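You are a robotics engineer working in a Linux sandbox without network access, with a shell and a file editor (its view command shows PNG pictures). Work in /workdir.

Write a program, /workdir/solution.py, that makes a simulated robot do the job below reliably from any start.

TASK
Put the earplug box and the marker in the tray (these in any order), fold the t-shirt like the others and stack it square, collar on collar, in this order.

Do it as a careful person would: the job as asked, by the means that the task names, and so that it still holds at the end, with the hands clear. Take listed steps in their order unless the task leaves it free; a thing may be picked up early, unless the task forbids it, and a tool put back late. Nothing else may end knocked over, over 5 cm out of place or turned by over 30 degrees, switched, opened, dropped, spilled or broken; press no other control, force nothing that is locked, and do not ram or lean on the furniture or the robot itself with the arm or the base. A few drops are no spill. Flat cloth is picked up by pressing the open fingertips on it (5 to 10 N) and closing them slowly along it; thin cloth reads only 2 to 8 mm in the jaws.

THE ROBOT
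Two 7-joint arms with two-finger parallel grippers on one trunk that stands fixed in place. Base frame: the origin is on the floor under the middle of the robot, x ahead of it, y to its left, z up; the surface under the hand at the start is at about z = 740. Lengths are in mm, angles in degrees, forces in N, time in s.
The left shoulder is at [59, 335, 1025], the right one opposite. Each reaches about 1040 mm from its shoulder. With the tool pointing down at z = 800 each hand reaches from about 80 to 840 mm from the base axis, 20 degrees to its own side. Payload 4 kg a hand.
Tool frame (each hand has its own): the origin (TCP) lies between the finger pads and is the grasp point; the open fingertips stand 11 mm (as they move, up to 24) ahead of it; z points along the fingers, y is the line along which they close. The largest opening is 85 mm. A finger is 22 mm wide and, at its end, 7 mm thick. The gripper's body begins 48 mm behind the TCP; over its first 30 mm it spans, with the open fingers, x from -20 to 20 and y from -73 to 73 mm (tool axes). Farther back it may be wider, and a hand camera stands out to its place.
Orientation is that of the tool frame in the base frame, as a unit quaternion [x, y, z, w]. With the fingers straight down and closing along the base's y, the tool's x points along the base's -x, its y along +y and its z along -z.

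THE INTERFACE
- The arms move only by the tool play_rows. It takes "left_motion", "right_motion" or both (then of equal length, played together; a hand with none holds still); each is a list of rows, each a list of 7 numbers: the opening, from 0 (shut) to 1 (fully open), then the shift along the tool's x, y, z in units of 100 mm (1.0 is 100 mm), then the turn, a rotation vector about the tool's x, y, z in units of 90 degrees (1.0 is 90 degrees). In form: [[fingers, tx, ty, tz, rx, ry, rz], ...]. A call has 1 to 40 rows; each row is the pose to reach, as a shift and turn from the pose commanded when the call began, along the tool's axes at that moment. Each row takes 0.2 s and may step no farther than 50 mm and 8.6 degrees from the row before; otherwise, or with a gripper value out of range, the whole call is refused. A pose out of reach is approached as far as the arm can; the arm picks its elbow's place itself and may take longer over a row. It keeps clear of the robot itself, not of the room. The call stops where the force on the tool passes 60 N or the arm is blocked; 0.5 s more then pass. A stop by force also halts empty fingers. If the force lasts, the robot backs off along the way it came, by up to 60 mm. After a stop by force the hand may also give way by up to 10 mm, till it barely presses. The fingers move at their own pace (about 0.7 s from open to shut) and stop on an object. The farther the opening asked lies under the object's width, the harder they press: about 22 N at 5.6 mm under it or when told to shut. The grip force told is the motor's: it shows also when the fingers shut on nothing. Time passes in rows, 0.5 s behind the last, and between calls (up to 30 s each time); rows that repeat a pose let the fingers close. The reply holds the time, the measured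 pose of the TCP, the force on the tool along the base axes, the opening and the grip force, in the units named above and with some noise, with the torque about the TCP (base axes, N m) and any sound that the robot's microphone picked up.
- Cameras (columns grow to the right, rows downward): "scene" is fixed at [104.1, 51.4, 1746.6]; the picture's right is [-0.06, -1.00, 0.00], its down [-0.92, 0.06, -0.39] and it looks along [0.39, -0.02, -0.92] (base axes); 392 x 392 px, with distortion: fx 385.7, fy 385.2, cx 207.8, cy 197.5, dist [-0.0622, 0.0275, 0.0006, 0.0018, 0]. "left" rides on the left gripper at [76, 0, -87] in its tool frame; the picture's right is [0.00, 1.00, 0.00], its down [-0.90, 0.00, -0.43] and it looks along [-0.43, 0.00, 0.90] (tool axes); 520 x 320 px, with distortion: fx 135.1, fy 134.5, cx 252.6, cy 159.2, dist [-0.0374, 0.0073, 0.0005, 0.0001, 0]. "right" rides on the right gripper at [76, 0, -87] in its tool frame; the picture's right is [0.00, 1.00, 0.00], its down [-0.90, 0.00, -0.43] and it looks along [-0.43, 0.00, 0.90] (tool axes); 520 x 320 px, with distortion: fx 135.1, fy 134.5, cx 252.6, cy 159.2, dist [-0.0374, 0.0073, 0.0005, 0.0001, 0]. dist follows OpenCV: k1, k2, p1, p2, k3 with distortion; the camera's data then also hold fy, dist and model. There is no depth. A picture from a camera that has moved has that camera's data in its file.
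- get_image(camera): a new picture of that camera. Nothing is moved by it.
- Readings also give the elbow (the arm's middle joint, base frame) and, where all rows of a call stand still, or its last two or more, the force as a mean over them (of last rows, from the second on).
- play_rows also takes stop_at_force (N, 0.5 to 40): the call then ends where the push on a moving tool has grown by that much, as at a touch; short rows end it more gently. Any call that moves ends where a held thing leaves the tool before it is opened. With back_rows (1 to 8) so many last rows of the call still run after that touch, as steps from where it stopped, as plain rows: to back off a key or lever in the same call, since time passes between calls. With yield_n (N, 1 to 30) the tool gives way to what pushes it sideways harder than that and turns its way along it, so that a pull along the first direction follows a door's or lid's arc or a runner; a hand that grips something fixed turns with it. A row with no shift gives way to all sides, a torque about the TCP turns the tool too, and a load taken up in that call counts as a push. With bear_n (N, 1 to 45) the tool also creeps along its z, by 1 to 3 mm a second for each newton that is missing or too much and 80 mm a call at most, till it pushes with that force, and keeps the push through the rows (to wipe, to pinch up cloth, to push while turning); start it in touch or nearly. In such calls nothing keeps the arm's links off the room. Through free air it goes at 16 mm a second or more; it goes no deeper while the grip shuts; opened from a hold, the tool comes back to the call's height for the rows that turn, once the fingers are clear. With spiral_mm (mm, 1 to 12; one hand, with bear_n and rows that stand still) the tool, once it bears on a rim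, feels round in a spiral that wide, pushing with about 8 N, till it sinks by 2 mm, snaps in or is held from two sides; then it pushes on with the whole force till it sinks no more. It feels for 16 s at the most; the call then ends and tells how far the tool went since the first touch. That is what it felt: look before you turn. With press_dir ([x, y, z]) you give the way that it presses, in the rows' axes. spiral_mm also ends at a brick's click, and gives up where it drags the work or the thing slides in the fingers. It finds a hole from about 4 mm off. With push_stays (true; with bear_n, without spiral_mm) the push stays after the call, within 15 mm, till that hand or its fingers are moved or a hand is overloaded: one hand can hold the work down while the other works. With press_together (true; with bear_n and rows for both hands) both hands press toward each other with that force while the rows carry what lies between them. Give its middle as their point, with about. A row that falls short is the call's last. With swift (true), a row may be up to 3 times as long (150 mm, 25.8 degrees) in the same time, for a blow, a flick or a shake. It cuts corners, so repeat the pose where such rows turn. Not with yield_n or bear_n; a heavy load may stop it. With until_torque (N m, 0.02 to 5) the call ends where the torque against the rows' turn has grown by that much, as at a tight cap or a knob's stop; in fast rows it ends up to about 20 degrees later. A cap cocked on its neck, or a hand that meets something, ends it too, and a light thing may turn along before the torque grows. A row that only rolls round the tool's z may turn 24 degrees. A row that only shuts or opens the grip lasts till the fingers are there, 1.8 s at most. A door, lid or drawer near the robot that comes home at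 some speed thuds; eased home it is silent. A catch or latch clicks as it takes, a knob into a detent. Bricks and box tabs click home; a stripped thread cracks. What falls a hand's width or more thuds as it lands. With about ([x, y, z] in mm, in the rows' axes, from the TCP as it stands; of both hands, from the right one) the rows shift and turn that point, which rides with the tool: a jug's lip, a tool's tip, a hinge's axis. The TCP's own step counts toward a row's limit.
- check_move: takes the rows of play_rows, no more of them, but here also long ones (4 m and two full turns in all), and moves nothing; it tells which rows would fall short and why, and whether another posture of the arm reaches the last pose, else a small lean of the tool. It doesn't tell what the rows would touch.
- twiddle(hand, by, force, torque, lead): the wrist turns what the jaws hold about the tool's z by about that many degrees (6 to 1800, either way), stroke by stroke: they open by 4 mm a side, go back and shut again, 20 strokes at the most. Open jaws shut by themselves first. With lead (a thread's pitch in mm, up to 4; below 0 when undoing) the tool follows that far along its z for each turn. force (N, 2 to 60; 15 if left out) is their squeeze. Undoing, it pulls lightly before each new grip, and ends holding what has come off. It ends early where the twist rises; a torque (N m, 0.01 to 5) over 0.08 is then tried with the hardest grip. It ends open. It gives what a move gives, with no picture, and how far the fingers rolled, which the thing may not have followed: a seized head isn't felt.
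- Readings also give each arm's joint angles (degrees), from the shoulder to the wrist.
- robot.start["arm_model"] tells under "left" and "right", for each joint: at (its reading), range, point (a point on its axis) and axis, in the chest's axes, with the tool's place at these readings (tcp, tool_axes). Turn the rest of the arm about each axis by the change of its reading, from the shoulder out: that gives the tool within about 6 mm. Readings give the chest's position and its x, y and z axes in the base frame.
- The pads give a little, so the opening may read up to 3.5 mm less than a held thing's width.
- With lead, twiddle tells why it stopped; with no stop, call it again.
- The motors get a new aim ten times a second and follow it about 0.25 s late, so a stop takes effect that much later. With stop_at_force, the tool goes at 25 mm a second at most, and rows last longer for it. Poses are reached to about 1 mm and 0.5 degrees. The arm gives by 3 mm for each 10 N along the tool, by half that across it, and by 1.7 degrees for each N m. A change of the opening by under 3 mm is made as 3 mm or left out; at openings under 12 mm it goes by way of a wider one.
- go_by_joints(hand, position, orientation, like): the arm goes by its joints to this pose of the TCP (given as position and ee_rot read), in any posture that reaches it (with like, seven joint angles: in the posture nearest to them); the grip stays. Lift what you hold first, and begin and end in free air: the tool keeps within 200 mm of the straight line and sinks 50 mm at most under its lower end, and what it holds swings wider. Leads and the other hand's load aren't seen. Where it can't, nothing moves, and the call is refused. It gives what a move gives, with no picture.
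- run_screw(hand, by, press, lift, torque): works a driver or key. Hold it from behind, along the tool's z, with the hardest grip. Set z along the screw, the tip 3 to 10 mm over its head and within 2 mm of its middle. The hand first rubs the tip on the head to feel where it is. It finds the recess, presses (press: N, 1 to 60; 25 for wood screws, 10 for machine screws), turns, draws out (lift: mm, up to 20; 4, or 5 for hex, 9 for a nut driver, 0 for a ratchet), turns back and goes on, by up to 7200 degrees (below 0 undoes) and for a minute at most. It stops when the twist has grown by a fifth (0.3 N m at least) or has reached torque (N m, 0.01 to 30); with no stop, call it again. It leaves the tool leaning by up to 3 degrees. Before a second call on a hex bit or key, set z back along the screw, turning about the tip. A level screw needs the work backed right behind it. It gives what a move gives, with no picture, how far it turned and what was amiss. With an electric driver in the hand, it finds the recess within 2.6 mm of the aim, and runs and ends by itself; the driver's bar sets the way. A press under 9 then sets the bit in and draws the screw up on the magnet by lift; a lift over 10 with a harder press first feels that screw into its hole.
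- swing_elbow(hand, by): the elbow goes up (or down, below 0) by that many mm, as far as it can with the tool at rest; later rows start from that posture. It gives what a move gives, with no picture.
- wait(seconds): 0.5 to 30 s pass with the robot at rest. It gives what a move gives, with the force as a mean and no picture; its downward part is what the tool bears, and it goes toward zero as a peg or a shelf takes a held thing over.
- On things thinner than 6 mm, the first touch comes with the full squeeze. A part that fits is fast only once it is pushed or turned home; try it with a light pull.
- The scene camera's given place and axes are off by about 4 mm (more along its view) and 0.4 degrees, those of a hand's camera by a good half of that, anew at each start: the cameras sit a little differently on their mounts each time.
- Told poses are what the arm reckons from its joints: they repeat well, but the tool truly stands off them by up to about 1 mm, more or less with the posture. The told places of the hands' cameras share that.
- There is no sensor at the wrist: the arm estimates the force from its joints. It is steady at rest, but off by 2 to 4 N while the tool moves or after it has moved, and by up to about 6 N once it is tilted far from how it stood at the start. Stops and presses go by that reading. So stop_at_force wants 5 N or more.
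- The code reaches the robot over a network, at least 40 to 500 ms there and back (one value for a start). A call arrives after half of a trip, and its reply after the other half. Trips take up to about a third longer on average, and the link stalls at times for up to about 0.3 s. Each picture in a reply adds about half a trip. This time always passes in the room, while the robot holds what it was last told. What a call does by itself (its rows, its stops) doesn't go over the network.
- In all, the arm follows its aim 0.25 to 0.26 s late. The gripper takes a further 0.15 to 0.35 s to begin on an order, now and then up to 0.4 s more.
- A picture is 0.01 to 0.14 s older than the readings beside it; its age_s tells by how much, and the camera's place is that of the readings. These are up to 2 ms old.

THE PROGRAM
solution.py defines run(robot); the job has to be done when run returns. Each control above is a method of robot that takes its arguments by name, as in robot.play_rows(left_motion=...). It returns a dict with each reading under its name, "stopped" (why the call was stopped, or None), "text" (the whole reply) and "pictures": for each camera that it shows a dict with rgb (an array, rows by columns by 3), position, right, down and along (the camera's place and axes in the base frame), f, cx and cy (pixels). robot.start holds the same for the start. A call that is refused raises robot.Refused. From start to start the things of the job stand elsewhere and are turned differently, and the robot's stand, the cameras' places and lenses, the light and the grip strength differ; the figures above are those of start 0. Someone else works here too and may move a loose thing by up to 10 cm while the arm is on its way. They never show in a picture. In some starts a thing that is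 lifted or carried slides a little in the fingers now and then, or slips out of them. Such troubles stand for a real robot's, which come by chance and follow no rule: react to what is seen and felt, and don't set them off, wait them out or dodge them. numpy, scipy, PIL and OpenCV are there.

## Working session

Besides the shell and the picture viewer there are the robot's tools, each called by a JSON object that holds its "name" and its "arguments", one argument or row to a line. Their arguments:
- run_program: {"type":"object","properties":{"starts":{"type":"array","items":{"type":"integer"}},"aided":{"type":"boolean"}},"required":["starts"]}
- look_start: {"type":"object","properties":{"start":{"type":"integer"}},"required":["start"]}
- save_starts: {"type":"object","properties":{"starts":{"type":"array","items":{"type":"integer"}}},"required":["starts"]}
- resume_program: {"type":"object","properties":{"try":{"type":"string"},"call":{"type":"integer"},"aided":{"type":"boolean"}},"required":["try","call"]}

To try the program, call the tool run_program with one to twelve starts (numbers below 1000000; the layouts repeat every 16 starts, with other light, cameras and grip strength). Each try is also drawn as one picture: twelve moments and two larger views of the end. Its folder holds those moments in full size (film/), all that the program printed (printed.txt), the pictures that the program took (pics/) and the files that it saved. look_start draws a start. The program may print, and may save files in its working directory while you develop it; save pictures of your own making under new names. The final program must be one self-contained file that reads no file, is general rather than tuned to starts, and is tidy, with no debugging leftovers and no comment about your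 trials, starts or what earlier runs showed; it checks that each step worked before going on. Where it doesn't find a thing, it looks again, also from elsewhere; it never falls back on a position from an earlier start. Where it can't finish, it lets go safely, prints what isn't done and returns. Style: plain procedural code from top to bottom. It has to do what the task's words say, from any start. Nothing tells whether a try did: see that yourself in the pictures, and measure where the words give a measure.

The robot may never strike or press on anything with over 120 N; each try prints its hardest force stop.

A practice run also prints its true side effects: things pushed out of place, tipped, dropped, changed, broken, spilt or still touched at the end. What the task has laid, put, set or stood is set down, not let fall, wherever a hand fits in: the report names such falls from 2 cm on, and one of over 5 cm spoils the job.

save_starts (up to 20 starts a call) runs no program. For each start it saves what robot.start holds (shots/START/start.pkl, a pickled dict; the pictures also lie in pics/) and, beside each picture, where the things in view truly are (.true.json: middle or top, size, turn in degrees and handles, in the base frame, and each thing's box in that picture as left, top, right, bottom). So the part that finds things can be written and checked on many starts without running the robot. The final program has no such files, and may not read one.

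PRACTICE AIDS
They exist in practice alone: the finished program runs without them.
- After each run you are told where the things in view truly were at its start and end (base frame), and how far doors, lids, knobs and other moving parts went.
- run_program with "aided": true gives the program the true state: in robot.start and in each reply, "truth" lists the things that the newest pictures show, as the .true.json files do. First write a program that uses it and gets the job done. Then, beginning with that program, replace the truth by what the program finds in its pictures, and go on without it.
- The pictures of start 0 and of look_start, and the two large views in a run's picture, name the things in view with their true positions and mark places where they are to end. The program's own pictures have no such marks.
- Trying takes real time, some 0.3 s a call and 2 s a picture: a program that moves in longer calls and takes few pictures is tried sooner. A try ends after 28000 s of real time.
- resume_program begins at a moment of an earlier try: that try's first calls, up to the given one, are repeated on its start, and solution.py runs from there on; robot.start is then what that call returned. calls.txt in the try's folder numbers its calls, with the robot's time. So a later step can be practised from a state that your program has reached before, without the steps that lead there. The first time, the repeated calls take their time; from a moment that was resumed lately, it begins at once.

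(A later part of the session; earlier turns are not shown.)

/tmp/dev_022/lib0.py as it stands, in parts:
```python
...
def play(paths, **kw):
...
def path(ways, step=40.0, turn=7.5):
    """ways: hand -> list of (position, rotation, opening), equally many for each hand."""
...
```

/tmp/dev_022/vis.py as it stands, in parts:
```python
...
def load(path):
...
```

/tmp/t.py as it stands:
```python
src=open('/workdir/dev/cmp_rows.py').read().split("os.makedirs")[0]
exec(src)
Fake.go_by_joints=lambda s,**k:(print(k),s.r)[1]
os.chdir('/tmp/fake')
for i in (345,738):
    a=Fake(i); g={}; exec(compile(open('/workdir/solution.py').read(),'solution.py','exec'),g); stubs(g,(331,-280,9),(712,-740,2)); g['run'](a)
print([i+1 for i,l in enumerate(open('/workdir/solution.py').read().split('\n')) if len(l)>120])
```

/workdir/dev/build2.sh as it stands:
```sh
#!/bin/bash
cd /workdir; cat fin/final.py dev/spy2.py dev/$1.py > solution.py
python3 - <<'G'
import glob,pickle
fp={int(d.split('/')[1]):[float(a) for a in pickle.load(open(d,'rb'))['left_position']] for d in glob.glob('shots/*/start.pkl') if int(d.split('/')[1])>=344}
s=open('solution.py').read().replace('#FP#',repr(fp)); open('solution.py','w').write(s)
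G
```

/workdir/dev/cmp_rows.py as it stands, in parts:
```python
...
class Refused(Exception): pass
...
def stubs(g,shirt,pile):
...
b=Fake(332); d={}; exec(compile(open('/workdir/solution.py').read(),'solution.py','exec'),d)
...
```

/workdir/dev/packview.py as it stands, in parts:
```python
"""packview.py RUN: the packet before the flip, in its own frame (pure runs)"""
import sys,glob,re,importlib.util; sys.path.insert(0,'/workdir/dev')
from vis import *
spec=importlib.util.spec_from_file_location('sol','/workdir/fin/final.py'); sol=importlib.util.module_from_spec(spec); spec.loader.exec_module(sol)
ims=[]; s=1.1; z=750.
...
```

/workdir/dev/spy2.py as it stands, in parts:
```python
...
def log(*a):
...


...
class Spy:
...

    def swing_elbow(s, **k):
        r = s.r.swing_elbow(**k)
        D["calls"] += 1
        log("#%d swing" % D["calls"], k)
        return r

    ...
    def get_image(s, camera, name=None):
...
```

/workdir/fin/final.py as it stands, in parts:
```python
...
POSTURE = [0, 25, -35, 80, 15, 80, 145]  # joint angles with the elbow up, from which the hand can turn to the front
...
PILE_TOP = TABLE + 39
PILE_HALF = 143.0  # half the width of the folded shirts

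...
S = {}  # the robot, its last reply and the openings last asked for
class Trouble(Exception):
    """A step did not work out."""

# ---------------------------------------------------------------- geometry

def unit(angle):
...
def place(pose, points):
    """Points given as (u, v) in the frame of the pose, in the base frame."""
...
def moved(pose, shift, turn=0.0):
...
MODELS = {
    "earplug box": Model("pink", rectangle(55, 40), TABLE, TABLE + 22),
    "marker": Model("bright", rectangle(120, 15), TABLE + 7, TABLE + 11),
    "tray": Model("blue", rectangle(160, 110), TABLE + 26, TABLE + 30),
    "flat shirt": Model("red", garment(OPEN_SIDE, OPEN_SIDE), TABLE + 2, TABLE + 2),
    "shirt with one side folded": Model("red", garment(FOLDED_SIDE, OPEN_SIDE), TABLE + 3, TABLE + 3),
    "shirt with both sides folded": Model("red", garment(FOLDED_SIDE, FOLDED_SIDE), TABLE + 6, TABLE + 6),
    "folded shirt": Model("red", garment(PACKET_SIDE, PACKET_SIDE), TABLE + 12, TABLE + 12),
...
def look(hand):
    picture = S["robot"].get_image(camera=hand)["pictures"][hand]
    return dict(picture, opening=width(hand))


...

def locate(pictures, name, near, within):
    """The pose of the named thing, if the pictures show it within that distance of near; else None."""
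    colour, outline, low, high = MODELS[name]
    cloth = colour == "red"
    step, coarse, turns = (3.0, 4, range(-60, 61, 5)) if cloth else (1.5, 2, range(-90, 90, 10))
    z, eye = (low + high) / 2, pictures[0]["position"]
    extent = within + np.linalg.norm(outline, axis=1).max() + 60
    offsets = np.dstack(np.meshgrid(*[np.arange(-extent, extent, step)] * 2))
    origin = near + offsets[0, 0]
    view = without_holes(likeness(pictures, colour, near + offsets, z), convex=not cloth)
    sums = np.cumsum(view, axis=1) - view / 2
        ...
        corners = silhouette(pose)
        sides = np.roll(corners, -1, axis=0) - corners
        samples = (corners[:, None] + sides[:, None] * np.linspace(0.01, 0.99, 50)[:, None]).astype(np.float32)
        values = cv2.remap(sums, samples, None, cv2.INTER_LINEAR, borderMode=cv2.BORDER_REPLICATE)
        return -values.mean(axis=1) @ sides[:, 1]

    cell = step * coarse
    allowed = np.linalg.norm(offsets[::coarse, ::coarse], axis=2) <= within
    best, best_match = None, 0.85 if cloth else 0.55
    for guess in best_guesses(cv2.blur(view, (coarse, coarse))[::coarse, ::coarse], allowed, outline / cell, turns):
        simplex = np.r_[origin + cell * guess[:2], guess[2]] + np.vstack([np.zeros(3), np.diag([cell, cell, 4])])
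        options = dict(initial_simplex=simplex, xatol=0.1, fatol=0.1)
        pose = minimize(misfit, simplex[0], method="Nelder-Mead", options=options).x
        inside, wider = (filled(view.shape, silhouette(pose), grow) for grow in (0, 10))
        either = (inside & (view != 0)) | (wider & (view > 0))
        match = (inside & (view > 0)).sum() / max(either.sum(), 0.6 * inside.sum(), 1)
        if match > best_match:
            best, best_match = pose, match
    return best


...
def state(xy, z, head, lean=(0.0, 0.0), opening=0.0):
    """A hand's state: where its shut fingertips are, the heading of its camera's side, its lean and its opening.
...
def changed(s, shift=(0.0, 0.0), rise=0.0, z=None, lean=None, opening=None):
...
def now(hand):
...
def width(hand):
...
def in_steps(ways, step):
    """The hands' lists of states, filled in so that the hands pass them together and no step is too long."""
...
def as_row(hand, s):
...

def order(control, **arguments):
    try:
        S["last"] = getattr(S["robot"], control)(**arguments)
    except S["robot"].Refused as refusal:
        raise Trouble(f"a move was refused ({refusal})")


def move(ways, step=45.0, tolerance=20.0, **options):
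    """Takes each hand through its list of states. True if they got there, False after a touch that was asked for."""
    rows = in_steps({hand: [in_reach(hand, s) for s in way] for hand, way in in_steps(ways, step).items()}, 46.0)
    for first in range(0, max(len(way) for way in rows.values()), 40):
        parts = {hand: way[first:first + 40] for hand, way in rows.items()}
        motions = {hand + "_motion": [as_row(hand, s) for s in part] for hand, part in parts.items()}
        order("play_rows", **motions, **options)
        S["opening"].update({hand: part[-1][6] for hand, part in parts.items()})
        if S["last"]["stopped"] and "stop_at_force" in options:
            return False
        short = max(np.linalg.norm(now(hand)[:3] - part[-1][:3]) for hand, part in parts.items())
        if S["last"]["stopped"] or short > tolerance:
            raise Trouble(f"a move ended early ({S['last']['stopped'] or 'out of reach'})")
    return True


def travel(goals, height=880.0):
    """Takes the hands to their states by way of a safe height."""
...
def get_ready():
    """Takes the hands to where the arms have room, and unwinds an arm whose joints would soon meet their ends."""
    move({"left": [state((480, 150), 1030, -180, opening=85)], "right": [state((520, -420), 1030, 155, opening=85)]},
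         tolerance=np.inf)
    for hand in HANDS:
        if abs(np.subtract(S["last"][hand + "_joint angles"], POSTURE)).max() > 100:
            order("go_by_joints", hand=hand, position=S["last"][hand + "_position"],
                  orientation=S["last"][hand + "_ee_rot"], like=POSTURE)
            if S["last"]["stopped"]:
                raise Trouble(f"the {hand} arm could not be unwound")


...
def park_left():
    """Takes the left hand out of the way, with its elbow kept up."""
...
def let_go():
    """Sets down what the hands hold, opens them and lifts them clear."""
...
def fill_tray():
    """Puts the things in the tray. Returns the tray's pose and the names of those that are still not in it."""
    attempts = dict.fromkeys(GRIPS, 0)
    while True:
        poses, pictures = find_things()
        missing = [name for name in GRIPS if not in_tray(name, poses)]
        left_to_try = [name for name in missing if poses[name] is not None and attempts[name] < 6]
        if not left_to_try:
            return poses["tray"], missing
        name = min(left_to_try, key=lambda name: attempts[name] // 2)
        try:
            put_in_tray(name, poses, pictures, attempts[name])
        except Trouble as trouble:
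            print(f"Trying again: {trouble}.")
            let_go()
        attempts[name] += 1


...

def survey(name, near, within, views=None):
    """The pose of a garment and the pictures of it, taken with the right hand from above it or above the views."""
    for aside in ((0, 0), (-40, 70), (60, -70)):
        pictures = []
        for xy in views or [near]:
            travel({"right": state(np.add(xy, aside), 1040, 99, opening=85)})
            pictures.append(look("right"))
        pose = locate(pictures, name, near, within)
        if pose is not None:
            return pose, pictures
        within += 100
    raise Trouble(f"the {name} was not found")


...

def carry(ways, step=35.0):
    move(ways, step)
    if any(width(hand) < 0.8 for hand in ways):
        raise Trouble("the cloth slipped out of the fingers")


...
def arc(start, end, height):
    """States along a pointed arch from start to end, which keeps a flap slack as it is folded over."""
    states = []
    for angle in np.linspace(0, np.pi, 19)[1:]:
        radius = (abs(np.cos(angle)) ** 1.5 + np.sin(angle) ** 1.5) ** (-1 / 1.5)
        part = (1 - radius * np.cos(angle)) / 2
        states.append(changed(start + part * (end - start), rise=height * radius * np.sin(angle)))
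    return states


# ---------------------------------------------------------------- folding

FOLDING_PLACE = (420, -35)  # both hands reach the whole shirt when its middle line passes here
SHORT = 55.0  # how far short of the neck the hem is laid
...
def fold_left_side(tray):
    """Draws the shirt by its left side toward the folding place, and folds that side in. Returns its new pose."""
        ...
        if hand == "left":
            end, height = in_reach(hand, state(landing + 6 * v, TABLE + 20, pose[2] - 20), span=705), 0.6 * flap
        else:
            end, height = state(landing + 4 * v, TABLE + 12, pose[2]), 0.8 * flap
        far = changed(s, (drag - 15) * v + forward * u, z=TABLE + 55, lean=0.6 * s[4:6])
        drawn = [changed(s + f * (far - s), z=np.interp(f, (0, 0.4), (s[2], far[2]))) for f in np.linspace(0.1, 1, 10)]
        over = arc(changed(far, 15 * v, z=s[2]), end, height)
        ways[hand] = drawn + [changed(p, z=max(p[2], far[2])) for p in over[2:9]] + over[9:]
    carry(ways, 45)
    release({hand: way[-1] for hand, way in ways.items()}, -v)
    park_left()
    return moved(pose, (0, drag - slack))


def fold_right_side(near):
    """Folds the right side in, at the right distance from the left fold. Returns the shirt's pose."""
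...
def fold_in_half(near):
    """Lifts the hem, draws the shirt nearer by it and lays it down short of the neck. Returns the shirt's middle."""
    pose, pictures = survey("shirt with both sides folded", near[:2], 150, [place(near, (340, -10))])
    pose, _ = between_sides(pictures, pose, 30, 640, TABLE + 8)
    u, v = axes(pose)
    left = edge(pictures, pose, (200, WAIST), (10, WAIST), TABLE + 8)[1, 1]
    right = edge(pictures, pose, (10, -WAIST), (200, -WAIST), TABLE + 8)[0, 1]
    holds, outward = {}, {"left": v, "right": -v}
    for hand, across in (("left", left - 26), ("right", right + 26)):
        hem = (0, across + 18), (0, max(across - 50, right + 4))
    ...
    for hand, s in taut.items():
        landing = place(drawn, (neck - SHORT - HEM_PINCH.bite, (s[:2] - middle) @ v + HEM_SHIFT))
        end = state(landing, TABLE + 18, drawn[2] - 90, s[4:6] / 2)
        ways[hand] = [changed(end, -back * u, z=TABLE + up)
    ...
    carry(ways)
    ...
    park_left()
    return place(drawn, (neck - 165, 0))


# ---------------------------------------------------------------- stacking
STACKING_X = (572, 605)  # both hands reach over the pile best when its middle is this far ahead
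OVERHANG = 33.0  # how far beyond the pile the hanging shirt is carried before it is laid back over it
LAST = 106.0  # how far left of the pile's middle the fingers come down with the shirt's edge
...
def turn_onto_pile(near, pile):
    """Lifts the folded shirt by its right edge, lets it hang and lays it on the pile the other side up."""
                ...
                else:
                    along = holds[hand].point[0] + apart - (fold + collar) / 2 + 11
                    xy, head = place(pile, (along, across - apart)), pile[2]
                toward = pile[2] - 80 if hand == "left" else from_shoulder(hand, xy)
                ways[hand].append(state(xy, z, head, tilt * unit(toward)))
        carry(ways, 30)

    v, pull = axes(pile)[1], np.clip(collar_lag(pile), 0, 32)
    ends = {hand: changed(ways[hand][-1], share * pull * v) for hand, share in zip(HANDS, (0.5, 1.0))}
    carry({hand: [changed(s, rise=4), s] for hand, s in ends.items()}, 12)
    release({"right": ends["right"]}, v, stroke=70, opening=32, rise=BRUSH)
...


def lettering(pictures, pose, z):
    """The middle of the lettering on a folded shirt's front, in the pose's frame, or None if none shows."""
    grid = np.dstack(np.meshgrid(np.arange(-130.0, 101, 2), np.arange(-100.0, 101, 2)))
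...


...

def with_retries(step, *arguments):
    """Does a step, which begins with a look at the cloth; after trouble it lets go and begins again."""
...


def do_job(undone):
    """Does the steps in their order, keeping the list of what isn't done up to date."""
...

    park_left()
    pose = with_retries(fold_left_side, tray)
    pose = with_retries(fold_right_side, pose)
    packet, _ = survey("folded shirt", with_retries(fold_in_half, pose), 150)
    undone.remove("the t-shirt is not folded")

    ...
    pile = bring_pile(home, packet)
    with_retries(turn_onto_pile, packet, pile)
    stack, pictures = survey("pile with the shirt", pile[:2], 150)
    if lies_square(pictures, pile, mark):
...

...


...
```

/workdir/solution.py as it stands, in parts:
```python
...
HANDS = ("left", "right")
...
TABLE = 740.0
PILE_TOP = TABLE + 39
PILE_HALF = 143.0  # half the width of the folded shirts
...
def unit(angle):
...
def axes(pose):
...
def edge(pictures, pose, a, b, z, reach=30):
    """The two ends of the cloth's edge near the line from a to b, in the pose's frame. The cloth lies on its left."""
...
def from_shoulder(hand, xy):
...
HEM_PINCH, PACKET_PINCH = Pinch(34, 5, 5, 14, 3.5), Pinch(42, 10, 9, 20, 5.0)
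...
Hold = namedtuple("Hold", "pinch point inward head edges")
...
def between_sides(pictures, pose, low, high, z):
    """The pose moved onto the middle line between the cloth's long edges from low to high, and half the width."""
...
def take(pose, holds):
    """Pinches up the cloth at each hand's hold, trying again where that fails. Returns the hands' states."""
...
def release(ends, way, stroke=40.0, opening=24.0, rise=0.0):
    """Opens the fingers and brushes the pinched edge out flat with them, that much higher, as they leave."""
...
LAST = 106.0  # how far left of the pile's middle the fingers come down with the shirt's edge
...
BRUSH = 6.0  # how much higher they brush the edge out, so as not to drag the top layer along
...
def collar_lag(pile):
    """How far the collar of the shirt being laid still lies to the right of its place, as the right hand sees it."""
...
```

```bash
cd /workdir; python3 - <<'E'
import glob,re,collections,numpy as np
for run in ('024',):
    T=collections.defaultdict(list)
    for d in glob.glob(f'runs/{run}_*'):
        seen=collections.Counter()
        for m in re.finditer(r'#\d+ (\S+) t=\S+ real (\d+) n=(\d+)',open(d+'/log.txt').read()):
            seen[m[1]]+=1; T[m[1],seen[m[1]]].append((int(m[2]),int(m[3])))
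    for k,v in sorted(T.items(),key=lambda kv:-np.median([a for a,_ in kv[1]]))[:16]:
        v=np.array(v); print(k,len(v),'real median %d max %d'%(np.median(v[:,0]),v[:,0].max()),'rows',v[:,1].min(),v[:,1].max())
E
sed -e 's/P(-7)/P(-8)/; s/P(-6)/P(-7)/; s/P(-9)/P(-11)/; s/^    i=d.split(.start.)\[1\]; fs=\(.*\)$/    i=d.split("start")[1]; fs=\1\n    if "Done" not in open(d+"\/printed.txt").read(): continue/' -i dev/flipview.py; python3 dev/flipview.py 034; python3 dev/endview.py 034 "1113:610,-706,-82 1114:623,-704,-88 1115:692,-745,-82 1117:655,-723,-87 1119:639,-742,-82 1120:671,-728,-88 1121:703,-733,-91 1122:631,-681,-79 1123:674,-727,-82"
```

```text
('with_retries/fold_left_side', 1) 11 real median 152 max 197 rows 26 26
('with_retries/fold_right_side', 3) 11 real median 131 max 169 rows 18 18
('with_retries/fold_right_side/take', 6) 11 real median 89 max 117 rows 11 11
('with_retries/fold_right_side', 4) 11 real median 87 max 136 rows 13 14
('with_retries/fold_right_side', 2) 11 real median 83 max 112 rows 8 9
('with_retries/turn_onto_pile', 4) 11 real median 79 max 96 rows 18 19
('with_retries/turn_onto_pile', 3) 11 real median 77 max 88 rows 13 14
('with_retries/turn_onto_pile', 5) 11 real median 75 max 86 rows 14 15
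('with_retries/turn_onto_pile/take', 6) 11 real median 72 max 80 rows 11 11
('with_retries/fold_in_half', 2) 11 real median 71 max 80 rows 17 18
('with_retries/fold_left_side/take', 3) 11 real median 64 max 82 rows 11 11
('with_retries/fold_right_side', 1) 11 real median 61 max 75 rows 5 5
('with_retries/fold_in_half/take', 3) 11 real median 58 max 77 rows 11 11
('with_retries/turn_onto_pile/take', 3) 11 real median 58 max 64 rows 11 11
('with_retries/turn_onto_pile', 6) 11 real median 55 max 74 rows 10 11
('with_retries/fold_right_side/take', 3) 11 real median 54 max 69 rows 11 11
1113 home [ 609. -707.    8.] pile [ 573. -413.    7.] packet [565. -57.  10.] w 309 | near -198 far 180 left 151 right -138 [(150, -134), (143, -138), (148, -136)] mark [-28.  -1.] [-36.   0.]
1114 home [ 622. -706.    2.] pile [ 606. -394.    2.] packet [567. -31.   8.] w 313 | near -210 far 173 left 155 right -144 [(154, -135), (138, -143), (147, -141)] mark [-36.  -5.] [-36.   1.]
1115 home [ 688. -747.    8.] pile [ 610. -383.    8.] packet [566. -44.   8.] w 313 | near -191 far 179 left 152 right -154 [(152, -142), (148, -150), (148, -153)] mark [-36.   7.] [-35.  -1.]
1117 home [ 654. -725.    4.] pile [ 606. -370.    4.] packet [554. -18.   7.] w 304 | near -203 far 175 left 160 right -132 [(154, -126), (159, -131), (150, -130)] mark [-33.   5.] [-35.   0.]
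1119 home [ 635. -744.    9.] pile [ 579. -364.    8.] packet [561. -16.   7.] w 311 | near -192 far 173 left 159 right -138 [(159, -138), (148, -132), (157, -133)] mark [-33.  20.] [-37.   1.]
1120 home [ 707. -730.    4.] pile [ 655. -374.    2.] packet [615. -30.   6.] w 312 | near -190 far 185 left 159 right -139 [(144, -135), (140, -137), (159, -136)] mark [-22.  -1.] [-36.   0.]
1121 home [ 710. -733.    2.] pile [ 681. -387.   -0.] packet [558. -36.   7.] w 306 | near -200 far 182 left 157 right -132 [(153, -132), (152, -124), (155, -125)] mark [-26.   9.] [-36.   1.]
1122 home [ 630. -682.   12.] pile [ 573. -369.   11.] packet [558.  -4.   7.] w 312 | near -195 far 181 left 154 right -142 [(153, -132), (153, -139), (149, -142)] mark [-28.   6.] [-35.   1.]
1123 home [ 673. -727.    8.] pile [ 604. -369.    8.] packet [564. -33.   8.] w 315 | near -202 far 178 left 166 right -139 [(166, -135), (157, -137), (159, -136)] mark [-38.  19.] [-36.   0.]
1113 near -198 far 180 left 141 right -148 size 290 x 378 left/right at u=-150,0,120: [(141, -145), (135, -148), (138, -144)]
1114 near -212 far 170 left 140 right -158 size 299 x 382 left/right at u=-150,0,120: [(139, -149), (129, -157), (131, -154)]
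1115 near -191 far 173 left 143 right -158 size 302 x 365 left/right at u=-150,0,120: [(142, -150), (141, -155), (142, -155)]
1117 near -201 far 171 left 147 right -149 size 296 x 372 left/right at u=-150,0,120: [(135, -148), (142, -147), (138, -144)]
1119 near -194 far 169 left 142 right -158 size 301 x 364 left/right at u=-150,0,120: [(139, -158), (135, -148), (140, -144)]
1120 near -184 far 188 left 151 right -149 size 301 x 372 left/right at u=-150,0,120: [(132, -146), (131, -146), (151, -142)]
1121 near -195 far 183 left 148 right -146 size 294 x 379 left/right at u=-150,0,120: [(128, -146), (141, -136), (144, -128)]
1122 near -193 far 180 left 148 right -145 size 293 x 373 left/right at u=-150,0,120: [(144, -138), (148, -145), (144, -144)]
1123 near -189 far 178 left 148 right -160 size 309 x 367 left/right at u=-150,0,120: [(143, -160), (143, -154), (148, -145)]
```

View /tmp/s.png

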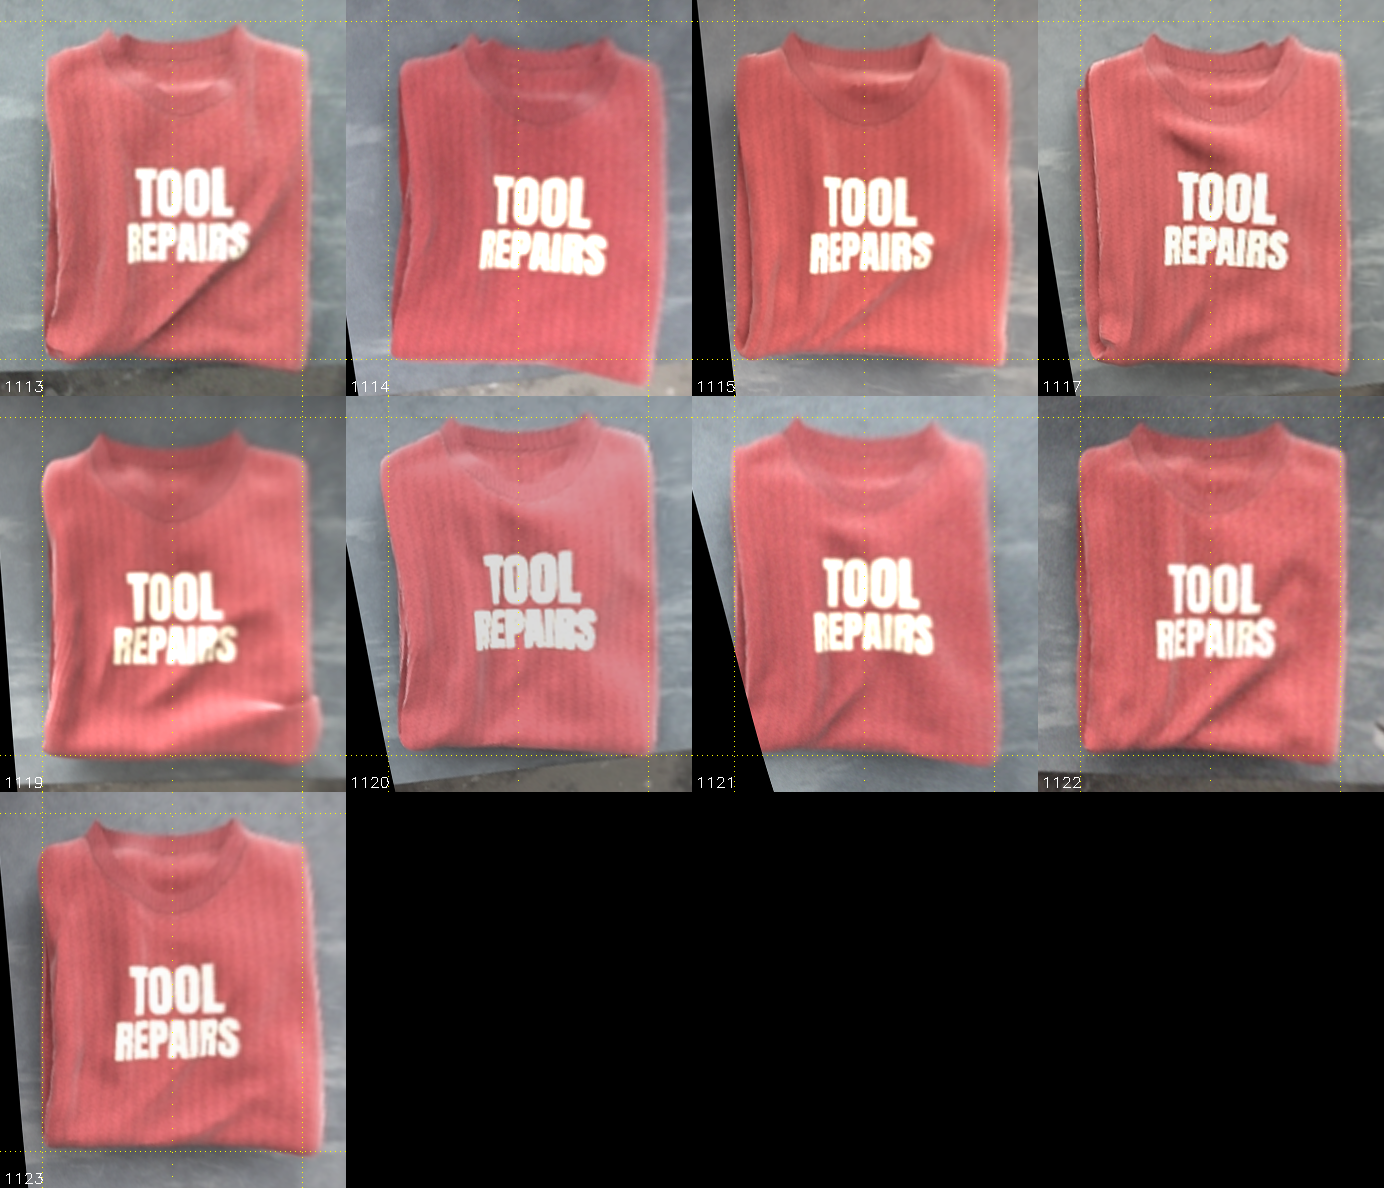

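```bash
cd /workdir; cat > /tmp/g.py <<'E'
import sys,glob,re; sys.path.insert(0,'/workdir/dev')
from vis import *
src=open('/workdir/fin/final.py').read().replace("best, best_match = None, 0.85 if cloth else 0.55","best, best_match = None, 0.0").replace("            best, best_match = pose, match\n    return best","            best, best_match = pose, match\n    return best, best_match")
g={}; exec(src,g)
names=["flat shirt","shirt with one side folded","shirt with both sides folded","folded shirt"]
for d in ['034_start1113','034_start1114','034_start1120','034_start1122','034_start1117','032_start1108','034_start1116','034_start1112','034_start1118']:
    fs=sorted(glob.glob(f'/workdir/runs/{d}/pics/*_right.png'))[1:]
    P=lambda *ks:[dict(load(fs[k]),opening=85) for k in ks]
    sets={'flat':P(0,1),'one':P(3,4)}
    if len(fs)>10: sets.update(both=P(6),packet=P(9))
    for k,p in sets.items():
        print(d[-4:],k,[round(g['locate'](p,n,np.array((560,-30.) if n=='folded shirt' else (350,-150.)),300)[1],3) for n in names])
E
python3 /tmp/g.py
```

```text
1113 flat [np.float64(0.98), np.float64(0.912), np.float64(0.833), np.float64(0.77)]
1113 one [np.float64(0.845), np.float64(0.978), np.float64(0.882), np.float64(0.804)]
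1113 both [np.float64(0.688), np.float64(0.822), np.float64(0.963), np.float64(0.858)]
1113 packet [np.float64(0.43), np.float64(0.498), np.float64(0.533), np.float64(0.951)]
1114 flat [np.float64(0.987), np.float64(0.91), np.float64(0.834), np.float64(0.78)]
1114 one [np.float64(0.845), np.float64(0.974), np.float64(0.882), np.float64(0.795)]
1114 both [np.float64(0.691), np.float64(0.824), np.float64(0.968), np.float64(0.867)]
1114 packet [np.float64(0.441), np.float64(0.503), np.float64(0.619), np.float64(0.955)]
1120 flat [np.float64(0.982), np.float64(0.908), np.float64(0.835), np.float64(0.779)]
1120 one [np.float64(0.834), np.float64(0.975), np.float64(0.878), np.float64(0.775)]
1120 both [np.float64(0.676), np.float64(0.804), np.float64(0.973), np.float64(0.871)]
1120 packet [np.float64(0.445), np.float64(0.511), np.float64(0.623), np.float64(0.953)]
1122 flat [np.float64(0.973), np.float64(0.912), np.float64(0.819), np.float64(0.762)]
1122 one [np.float64(0.848), np.float64(0.947), np.float64(0.84), np.float64(0.773)]
1122 both [np.float64(0.684), np.float64(0.806), np.float64(0.952), np.float64(0.863)]
1122 packet [np.float64(0.435), np.float64(0.498), np.float64(0.614), np.float64(0.951)]
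1117 flat [np.float64(0.971), np.float64(0.887), np.float64(0.813), np.float64(0.786)]
1117 one [np.float64(0.847), np.float64(0.951), np.float64(0.854), np.float64(0.78)]
1117 both [np.float64(0.665), np.float64(0.792), np.float64(0.935), np.float64(0.811)]
1117 packet [np.float64(0.426), np.float64(0.491), np.float64(0.607), np.float64(0.933)]
1108 flat [np.float64(0.981), np.float64(0.907), np.float64(0.829), np.float64(0.793)]
1108 one [np.float64(0.848), np.float64(0.965), np.float64(0.867), np.float64(0.786)]
1108 both [np.float64(0.679), np.float64(0.81), np.float64(0.965), np.float64(0.86)]
1108 packet [np.float64(0.423), np.float64(0.487), np.float64(0.603), np.float64(0.935)]
1116 flat [np.float64(0.979), np.float64(0.907), np.float64(0.834), np.float64(0.779)]
1116 one [np.float64(0.925), np.float64(0.97), np.float64(0.879), np.float64(0.796)]
1112 flat [np.float64(0.979), np.float64(0.905), np.float64(0.831), np.float64(0.781)]
1112 one [np.float64(0.892), np.float64(0.979), np.float64(0.884), np.float64(0.797)]
1118 flat [np.float64(0.987), np.float64(0.914), np.float64(0.837), np.float64(0.801)]
1118 one [np.float64(0.931), np.float64(0.96), np.float64(0.873), np.float64(0.781)]
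```

```bash
cd /workdir; cp fin/final.py fin/final_034.py; python3 - <<'E'
s=open('fin/final.py').read()
def rep(a,b,n=1):
    global s
    assert s.count(a)==n,(a,s.count(a)); s=s.replace(a,b)

rep('''# ---------------------------------------------------------------- geometry
''','''# ---------------------------------------------------------------- calling the robot

def ask(control, **arguments):
    """The reply to a call that may safely be made again if it is refused."""
    for _ in range(4):
        try:
            return getattr(S["robot"], control)(**arguments)
        except S["robot"].Refused as refusal:
            print(f"A call was refused: {refusal}.")
    raise Trouble(f"the robot keeps refusing {control}")


def order(control, **arguments):
    """Orders a move; False if it was refused. It may then have been made in part, so the readings are taken anew."""
    try:
        S["last"] = getattr(S["robot"], control)(**arguments)
        return True
    except S["robot"].Refused as refusal:
        print(f"A call was refused: {refusal}.")
        S["last"] = ask("wait", seconds=0.5)
        return False


# ---------------------------------------------------------------- geometry
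''')
rep('''    picture = S["robot"].get_image(camera=hand)["pictures"][hand]
    return dict(picture, opening=width(hand))
''','''    return dict(ask("get_image", camera=hand)["pictures"][hand], opening=width(hand))
''')
rep('''def locate(pictures, name, near, within):
    """The pose of the named thing, if the pictures show it within that distance of near; else None."""
''','''def fit(pictures, name, near, within):
    """How well the named thing matches the pictures at best, within that distance of near, and its pose there."""
''')
rep('''    best, best_match = None, 0.85 if cloth else 0.55
''','''    fits = []
''')
rep('''        match = (inside & (view > 0)).sum() / max(either.sum(), 0.6 * inside.sum(), 1)
        if match > best_match:
            best, best_match = pose, match
    return best
''','''        fits.append(((inside & (view > 0)).sum() / max(either.sum(), 0.6 * inside.sum(), 1), pose))
    return max(fits, key=lambda found: found[0])


def locate(pictures, name, near, within):
    """The pose of the named thing, if the pictures show it within that distance of near; else None."""
    match, pose = fit(pictures, name, near, within)
    return pose if match > (0.85 if MODELS[name].colour == "red" else 0.55) else None
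''')
rep('''def order(control, **arguments):
    try:
        S["last"] = getattr(S["robot"], control)(**arguments)
    except S["robot"].Refused as refusal:
        raise Trouble(f"a move was refused ({refusal})")


def move(ways, step=45.0, tolerance=20.0, **options):
''','''def play(rows, **options):
    """Plays each hand's states in one call. If that is broken off, goes on from those nearest to the hands."""
    for _ in range(3):
        motions = {hand + "_motion": [as_row(hand, s) for s in way] for hand, way in rows.items()}
        if order("play_rows", **motions, **options):
            S["opening"].update({hand: way[-1][6] for hand, way in rows.items()})
            return
        gaps = [np.array(way) - changed(now(hand), opening=width(hand)) for hand, way in rows.items()]
        reached = np.linalg.norm(gaps, axis=(0, 2)).argmin()
        S["opening"].update({hand: way[reached][6] for hand, way in rows.items()})
        rows = in_steps({hand: way[reached:] for hand, way in rows.items()}, 46.0)
    raise Trouble("a move was refused")


def move(ways, step=45.0, tolerance=20.0, per_call=36, **options):
''')
rep('''    for first in range(0, max(len(way) for way in rows.values()), 40):
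        parts = {hand: way[first:first + 40] for hand, way in rows.items()}
        motions = {hand + "_motion": [as_row(hand, s) for s in part] for hand, part in parts.items()}
        order("play_rows", **motions, **options)
        S["opening"].update({hand: part[-1][6] for hand, part in parts.items()})
''','''    for first in range(0, max(len(way) for way in rows.values()), per_call):
        parts = {hand: way[first:first + per_call] for hand, way in rows.items()}
        play(parts, **options)
''')
rep('''            order("go_by_joints", hand=hand, position=S["last"][hand + "_position"],
                  orientation=S["last"][hand + "_ee_rot"], like=POSTURE)
''','''            S["last"] = ask("go_by_joints", hand=hand, position=S["last"][hand + "_position"],
                            orientation=S["last"][hand + "_ee_rot"], like=POSTURE)
''')
rep('''def survey(name, near, within, views=None):
    """The pose of a garment and the pictures of it, taken with the right hand from above it or above the views."""
    for aside in ((0, 0), (-40, 70), (60, -70)):
        pictures = []
        for xy in views or [near]:
            travel({"right": state(np.add(xy, aside), 1040, 99, opening=85)})
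            pictures.append(look("right"))
''','''def look_down(views):
    """Pictures taken with the right hand from above each of these places."""
    pictures = []
    for xy in views:
        travel({"right": state(xy, 1040, 99, opening=85)})
        pictures.append(look("right"))
    return pictures


def survey(name, near, within, views=None):
    """The pose of a garment and the pictures of it, taken from above it or above the views."""
    for aside in ((0, 0), (-40, 70), (60, -70)):
        pictures = look_down(np.add(views or [near], aside))
''')
rep('''def carry(ways, step=35.0):
    move(ways, step)
''','''def carry(ways, step=35.0, **options):
    move(ways, step, **options)
''')
rep("    carry(ways, 45)\n","    carry(ways, 45, per_call=13)\n",2)
rep('''# ---------------------------------------------------------------- folding

''','''def back_off(trouble):
    """Lets go after trouble and takes both hands away from the cloth."""
    print(f"That went wrong: {trouble}.")
    let_go()
    move({"right": [state((620, -500), 980, 40, opening=85)]})
    park_left()


# ---------------------------------------------------------------- folding

STAGES = ["flat shirt", "shirt with one side folded", "shirt with both sides folded", "folded shirt"]
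''')
rep('''            print(f"Trying again: {trouble}.")
            let_go()
        attempts''','''            print(f"That went wrong: {trouble}.")
            let_go()
        attempts''')
rep('''    return place(drawn, (neck - 165, 0))

''','''    return moved(drawn, (neck - 165, 0))


def fold_shirt(tray):
    """Makes the folds; after trouble it looks how many are made and goes on from there. Returns the shirt's pose."""
    made, pose = 0, None
    for _ in range(4):
        try:
            if made < 1:
                pose = fold_left_side(tray)
            if made < 2:
                pose = fold_right_side(pose)
            if made < 3:
                pose = fold_in_half(pose)
            return survey("folded shirt", pose[:2], 150)[0]
        except Trouble as trouble:
            back_off(trouble)
        pictures = look_down([(660, -300), (660, -40)])
        matches, poses = zip(*[fit(pictures, name, (450, -120), 350) for name in STAGES])
        made = int(np.argmax(matches))
        pose = poses[made]
    raise Trouble("the folds did not work out")

''')
rep('''lays it down short of the neck. Returns the shirt's middle."""''','''lays it down short of the neck. Returns its new pose."""''')
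rep('''def lettering(pictures, pose, z):
''','''def stack_shirt(packet, pile):
    for _ in range(3):
        try:
            return turn_onto_pile(packet, pile)
        except Trouble as trouble:
            back_off(trouble)
    raise Trouble("the t-shirt could not be laid on the pile")


def lettering(pictures, pose, z):
''')
a=s.index('def with_retries'); b=s.index('def do_job'); s=s[:a]+s[b:]
rep('''    pose = with_retries(fold_left_side, tray)
    pose = with_retries(fold_right_side, pose)
    packet, _ = survey("folded shirt", with_retries(fold_in_half, pose), 150)
''','''    packet = fold_shirt(tray)
''')
rep("    with_retries(turn_onto_pile, packet, pile)\n","    stack_shirt(packet, pile)\n")
rep('''        carry(ways, 30)

''','''        if waypoints is laying:  # the shirt then rests on the pile, so it is laid out even if it slips
            move(ways, 30)
        else:
            carry(ways, 30)

''')
rep("    carry({hand: [changed(s, rise=4), s] for hand, s in ends.items()}, 12)","    move({hand: [changed(s, rise=4), s] for hand, s in ends.items()}, 12)")
rep("- (fold + collar) / 2 + 11\n","- (fold + collar) / 2 + AHEAD\n")
rep('''OVERHANG = 33.0''','''AHEAD = 17.0  # how far ahead of its place the shirt is aimed, as its fold rolls out toward the robot
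OVERHANG = 33.0''')
s=s.replace("    return states\n\n\ndef back_off","    return states\n\n\ndef back_off")
open('fin/final.py','w').write(s)
E
diff fin/final_034.py fin/final.py | grep -c '^[<>]'; grep -n -B4 -A3 "^def back_off" fin/final.py; cp fin/final.py solution.py; python3 /tmp/t.py; python3 -m pyflakes solution.py 2>&1 | head
```

```text
173
704-        states.append(changed(start + part * (end - start), rise=height * radius * np.sin(angle)))
705-    return states
706-
707-
708:def back_off(trouble):
709-    """Lets go after trouble and takes both hands away from the cloth."""
710-    print(f"That went wrong: {trouble}.")
711-    let_go()
Done.
{'hand': 'left', 'position': [480.0, 149.99999999999994, 1053.0], 'orientation': [-6.136584296267955e-17, 1.0, 0.0, -2.168404344971009e-19], 'like': [0, 25, -35, 80, 15, 80, 145]}
Done.
[]
python3.13: No module named pyflakes
```

```bash
cd /workdir; cat > /tmp/t2.py <<'E'
src=open('/workdir/dev/cmp_rows.py').read().split("os.makedirs")[0]
exec(src)
import io,contextlib
os.chdir('/tmp/fake')
code=compile(open('/workdir/solution.py').read(),'solution.py','exec')
class Breaker(Fake):
    def __init__(s,i,at,part): super().__init__(i); s.at,s.part,s.n,s.ends=at,part,0,[]
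    def wait(s,seconds): return s.r
    def play_rows(s,**k):
        s.n+=1
        if s.n==s.at:
            q={a:(b[:int(len(b)*s.part)] if a.endswith('motion') else b) for a,b in k.items()}
            if all(len(b) for a,b in q.items() if a.endswith('motion')): super().play_rows(**q)
            raise Refused('broken')
        r=super().play_rows(**k); s.ends.append(np.r_[r['left_position'],r['right_position'],r['left_gripper_width'],r['right_gripper_width']]); s.rows=getattr(s,'rows',[])+[max(len(b) for a,b in k.items() if a.endswith('motion'))]; return r
def go(at,part):
    a=Breaker(345,at,part); g={}; exec(code,g); stubs(g,(331,-280,9),(712,-740,2))
    g['width']=lambda hand:max(12.0,a.r[hand+'_gripper_width'])
    with contextlib.redirect_stdout(io.StringIO()) as o: g['run'](a)
    return a,o.getvalue()
ref,o=go(-1,0); print(o,ref.n,ref.rows)
bad=0
for at in range(1,ref.n+1):
    for part in (0,0.5,1):
        a,o=go(at,part)
        ok=o.endswith('Done.\n') and len(a.ends)==len(ref.ends) and abs(np.array(a.ends)-ref.ends).max()<0.5
        want=ref.rows[at-1]-int(ref.rows[at-1]*part)
        if not ok or abs(a.rows[at-1]-want)>1: print(at,part,ok,a.rows[at-1],want,o[-60:].strip()); bad+=1
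print('odd',bad)
E
time python3 /tmp/t2.py; sed -n '105,152p' runs/034_start1113/calls.txt | tr '\n' ';'; ls runs/034_start1113/pics/*.png | tail -13 | sed 's/.*\///' | tr '\n' ' '
```

```text
Done.
 97 [4, 22, 9, 9, 13, 4, 4, 11, 13, 13, 1, 7, 15, 14, 7, 18, 6, 4, 11, 5, 9, 3, 4, 11, 13, 5, 1, 7, 13, 4, 1, 7, 11, 14, 25, 2, 4, 11, 10, 18, 1, 8, 10, 25, 16, 28, 2, 2, 14, 5, 27, 26, 2, 2, 21, 5, 26, 25, 2, 2, 8, 5, 26, 11, 14, 4, 4, 11, 6, 8, 2, 4, 11, 14, 18, 15, 2, 1, 9, 10, 4, 1, 9, 13, 15, 8, 2, 2, 21, 5, 8, 8, 2, 2, 10, 5, 8]
2 1 True 2 0 A call was refused: broken.
Done.
3 1 True 2 0 A call was refused: broken.
Done.
4 1 True 2 0 A call was refused: broken.
Done.
5 1 True 2 0 A call was refused: broken.
Done.
8 1 True 6 0 A call was refused: broken.
Done.
13 1 True 2 0 A call was refused: broken.
Done.
14 1 True 2 0 A call was refused: broken.
Done.
15 1 True 2 0 A call was refused: broken.
Done.
16 1 True 2 0 A call was refused: broken.
Done.
19 1 True 6 0 A call was refused: broken.
Done.
24 1 True 6 0 A call was refused: broken.
Done.
33 1 True 2 0 A call was refused: broken.
Done.
34 1 True 2 0 A call was refused: broken.
Done.
35 1 True 2 0 A call was refused: broken.
Done.
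38 1 True 5 0 A call was refused: broken.
Done.
43 1 True 2 0 A call was refused: broken.
Done.
44 1 True 2 0 A call was refused: broken.
Done.
45 1 True 2 0 A call was refused: broken.
Done.
51 1 True 2 0 A call was refused: broken.
Done.
57 1 True 2 0 A call was refused: broken.
Done.
63 1 True 2 0 A call was refused: broken.
Done.
64 1 True 2 0 A call was refused: broken.
Done.
68 1 True 5 0 A call was refused: broken.
Done.
73 1 True 5 0 A call was refused: broken.
Done.
84 1 True 2 0 A call was refused: broken.
Done.
85 1 True 2 0 A call was refused: broken.
Done.
91 1 True 2 0 A call was refused: broken.
Done.
97 1 True 2 0 A call was refused: broken.
Done.
odd 28
105 227.1 s play_rows;106 230.3 s play_rows;107 232.6 s play_rows;108 234.4 s play_rows;109 240.0 s play_rows;110 240.2 s get_image;111 243.1 s play_rows;112 243.2 s get_image;113 246.7 s play_rows;114 248.7 s play_rows;115 248.8 s get_image;116 250.3 s play_rows;117 253.5 s play_rows;118 256.4 s play_rows;119 258.4 s play_rows;120 259.4 s play_rows;121 259.5 s get_image;122 261.0 s play_rows;123 264.3 s play_rows;124 264.4 s get_image;125 267.9 s play_rows;126 272.1 s play_rows;127 275.8 s play_rows;128 275.9 s get_image;129 277.2 s play_rows;130 278.6 s play_rows;131 281.0 s play_rows;132 283.6 s play_rows;133 285.5 s play_rows;134 286.8 s play_rows;135 290.0 s play_rows;136 293.6 s play_rows;137 297.2 s play_rows;138 297.3 s get_image;139 299.9 s play_rows;140 301.1 s play_rows;141 304.2 s play_rows;142 308.4 s play_rows;143 310.1 s play_rows;144 312.4 s play_rows;145 312.5 s get_image;146 315.2 s play_rows;147 316.3 s play_rows;148 319.4 s play_rows;149 321.8 s play_rows;150 323.6 s play_rows;151 326.1 s play_rows;152 326.2 s get_image;110_right.png 113_right.png 121_right.png 130_right.png 138_right.png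 140_right.png 144_left.png 150_right.png 154_right.png 159_right.png 170_right.png 178_right.png 185_right.png 
real	3m27.512s
user	3m17.206s
sys	0m0.267s
```

```bash
cd /workdir; cat > dev/x_flip.py <<'E'


# ---- flip experiments (resume at the last look at the pile)
def snap(tag, cams=("scene", "left", "right")):
    for c in cams:
        S["robot"].get_image(c, name=tag)


def turn_onto_pile(near, pile):
    packet, pictures = survey("folded shirt", near[:2], 150)
    packet, half = between_sides(pictures, packet, -160, 130, TABLE + 12)
    fold = edge(pictures, packet, (-185, 120), (-185, -120), TABLE + 12, 40)[:, 0].mean()
    collar = edge(pictures, packet, (168, -45), (168, 45), TABLE + 3, 40)[:, 0].mean() + 17
    u, v = axes(packet)
    holds = {hand: Hold(PACKET_PINCH, np.array([at, -half]), 90, 0, [((at - 20, -half), (at + ahead, -half))])
             for hand, at, ahead in (("left", fold + X["near"], 70), ("right", collar - X["far"], 40))}
    travel({"left": state(place(packet, (holds["left"].point[0], 0)), 850, packet[2], opening=50),
            "right": state((660, -500), 920, packet[2], opening=50)})
    leaning = changed(take(packet, {"left": holds["left"]})["left"], 3 * v, z=TABLE + 20, lean=-15 * v)
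    carry({"left": [changed(now("left"), z=TABLE + 20), leaning]})
    move({"right": [state(place(packet, holds["right"].point), 900, packet[2], opening=50)]})
    starts = {"left": leaning, **take(packet, {"right": holds["right"]})}
    length, first = 2 * half - PACKET_PINCH.bite, 5 - PILE_HALF - OVERHANG
    hanging = PILE_TOP + length
    lifting, crossing, laying = X["path"](length, first, hanging)
    for waypoints in (lifting, crossing, laying):
        ways = {hand: [] for hand in HANDS}
        for across, z, *tilts in waypoints:
            for hand, tilt, apart, dv, dz in zip(HANDS, tilts, X["du"], X["dv"], X["dz"]):
                if waypoints is lifting:
                    xy, head = starts[hand][:2] + apart * u + across * v, packet[2]
                else:
                    along = holds[hand].point[0] + apart - (fold + collar) / 2 + AHEAD
                    xy, head = place(pile, (along, across + dv)), pile[2]
                toward = pile[2] - 80 if hand == "left" else from_shoulder(hand, xy)
                ways[hand].append(state(xy, z + (dz if z > PILE_TOP + 60 else 0), head, tilt * unit(toward)))
        if X["snap"] and waypoints is not lifting:
            for k in range(len(waypoints)):
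                move({hand: way[k:k + 1] for hand, way in ways.items()}, 30)
                snap("%s%d" % ("c" if waypoints is crossing else "l", k))
        else:
            move(ways, 30)
    v, pull = axes(pile)[1], np.clip(collar_lag(pile), 0, 32)
    log("   pull", pull)
    ends = {hand: changed(ways[hand][-1], share * pull * v) for hand, share in zip(HANDS, X["share"])}
    move({hand: [changed(s, rise=4), s] for hand, s in ends.items()}, 12)
    release({"right": ends["right"]}, v, stroke=70, opening=32, rise=BRUSH)
    move({"right": [state((680, -620), 950, 0, opening=85)]})
    if X["snap"]:
        snap("r")
    upright = changed(ends["left"], lean=(0, 0))
    move({"left": [upright]})
    release({"left": upright}, v, stroke=70, opening=32, rise=BRUSH)
    park_left()


def usual(length, first, hanging):
    lifting = [(15, TABLE + 60, 18, 0), (60, TABLE + 0.8 * length, 24, 10), (50, hanging + 45, 30, 15)]
    crossing = [(first, hanging + 45, 76, 25), (first, hanging, 76, 25)]
    laying = [(first + 55, hanging - 20, 76, 25), ((first + LAST) / 2, PILE_TOP + length / 2 + 15, 55, 15),
              (LAST - 35, PILE_TOP + 40, 30, 5), (LAST, PILE_TOP + 12, 30, 5)]
    return lifting, crossing, laying


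X = dict(near=32, far=95, du=(-3, 3), dv=(3, -3), dz=(0, 0), share=(0.5, 1.0), path=usual, snap=False)
VARIANTS = {}


def do_job(undone):
    S["opening"].update(left=85, right=85)
    picture = dict(S["last"]["pictures"]["right"], opening=85)
    pile = locate([picture], "pile", now("right")[:2], 150)
    log("X", {k: v for k, v in X.items() if k != "path"})
    turn_onto_pile(np.array([565.0, pile[1] + 350]), pile)
    survey("pile with the shirt", pile[:2], 150)
    if X["snap"]:
        snap("end", ("scene",))


E
cat > dev/bx.sh <<'E'
#!/bin/bash
cd /workdir; bash dev/build2.sh x_flip; echo "$1" >> solution.py
E
chmod +x dev/bx.sh; sed -i 's/^    def swing_elbow(s, \*\*k):/    def wait(s, **k):\n        log("   wait")\n        return s.r.wait(**k)\n\n    def swing_elbow(s, **k):/' dev/spy2.py
dev/bx.sh 'X.update(snap=True)'; python3 -c "
import ast;ast.parse(open('/workdir/solution.py').read())"; tail -3 solution.py
```

```text
X.update(snap=True)
```

{"name": "resume_program", "arguments": {
  "try": "034_start1113",
  "call": 110,
  "aided": true
}}

```text
start 1113: the program ran to its end; ended at 306 s after 54 calls; force stops 0; side effects: ws pile was pushed out of place; picture: runs/035_start1113/film.png
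truly, at the start (base frame, mm): earplug box middle [378.0, 101.0, 751.0], turned -36.0 degrees; tray inside top [383.0, 252.0, 744.0], turned -61.0 degrees; marker middle [540.0, 83.0, 749.0], turned 28.0 degrees; red t-shirt middle [694.0, -223.0, 742.0], its own corners (two of the hem, then the upper outer ends) [[370.0, -526.0, 742.0], [292.0, -34.0, 742.0], [816.0, 163.0, 741.0], [931.0, -551.0, 741.0]], the middle of its top edge [1003.0, -173.0, 742.0], 100% lying open; tray middle [383.0, 252.0, 755.0], turned -61.0 degrees
truly, at the end (base frame, mm): earplug box middle [392.0, 237.0, 755.0], turned 29.0 degrees; tray inside top [383.0, 252.0, 744.0], turned -61.0 degrees; marker middle [376.0, 268.0, 753.0], turned 29.0 degrees; red t-shirt middle [558.0, -427.0, 790.0], its own corners (two of the hem, then the upper outer ends) [[685.0, -361.0, 796.0], [679.0, -452.0, 790.0], [612.0, -532.0, 788.0], [629.0, -468.0, 800.0]], the middle of its top edge [748.0, -391.0, 781.0], 31% lying open; tray middle [383.0, 252.0, 755.0], turned -61.0 degrees; folded red t-shirt middle [572.0, -407.0, 769.0], turned -84.0 degrees; folded red t-shirt middle [578.0, -414.0, 750.0], turned -85.0 degrees
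Not done: the earplug box and the marker are not in the tray; the t-shirt is not folded; the t-shirt is not square on the pile.
```

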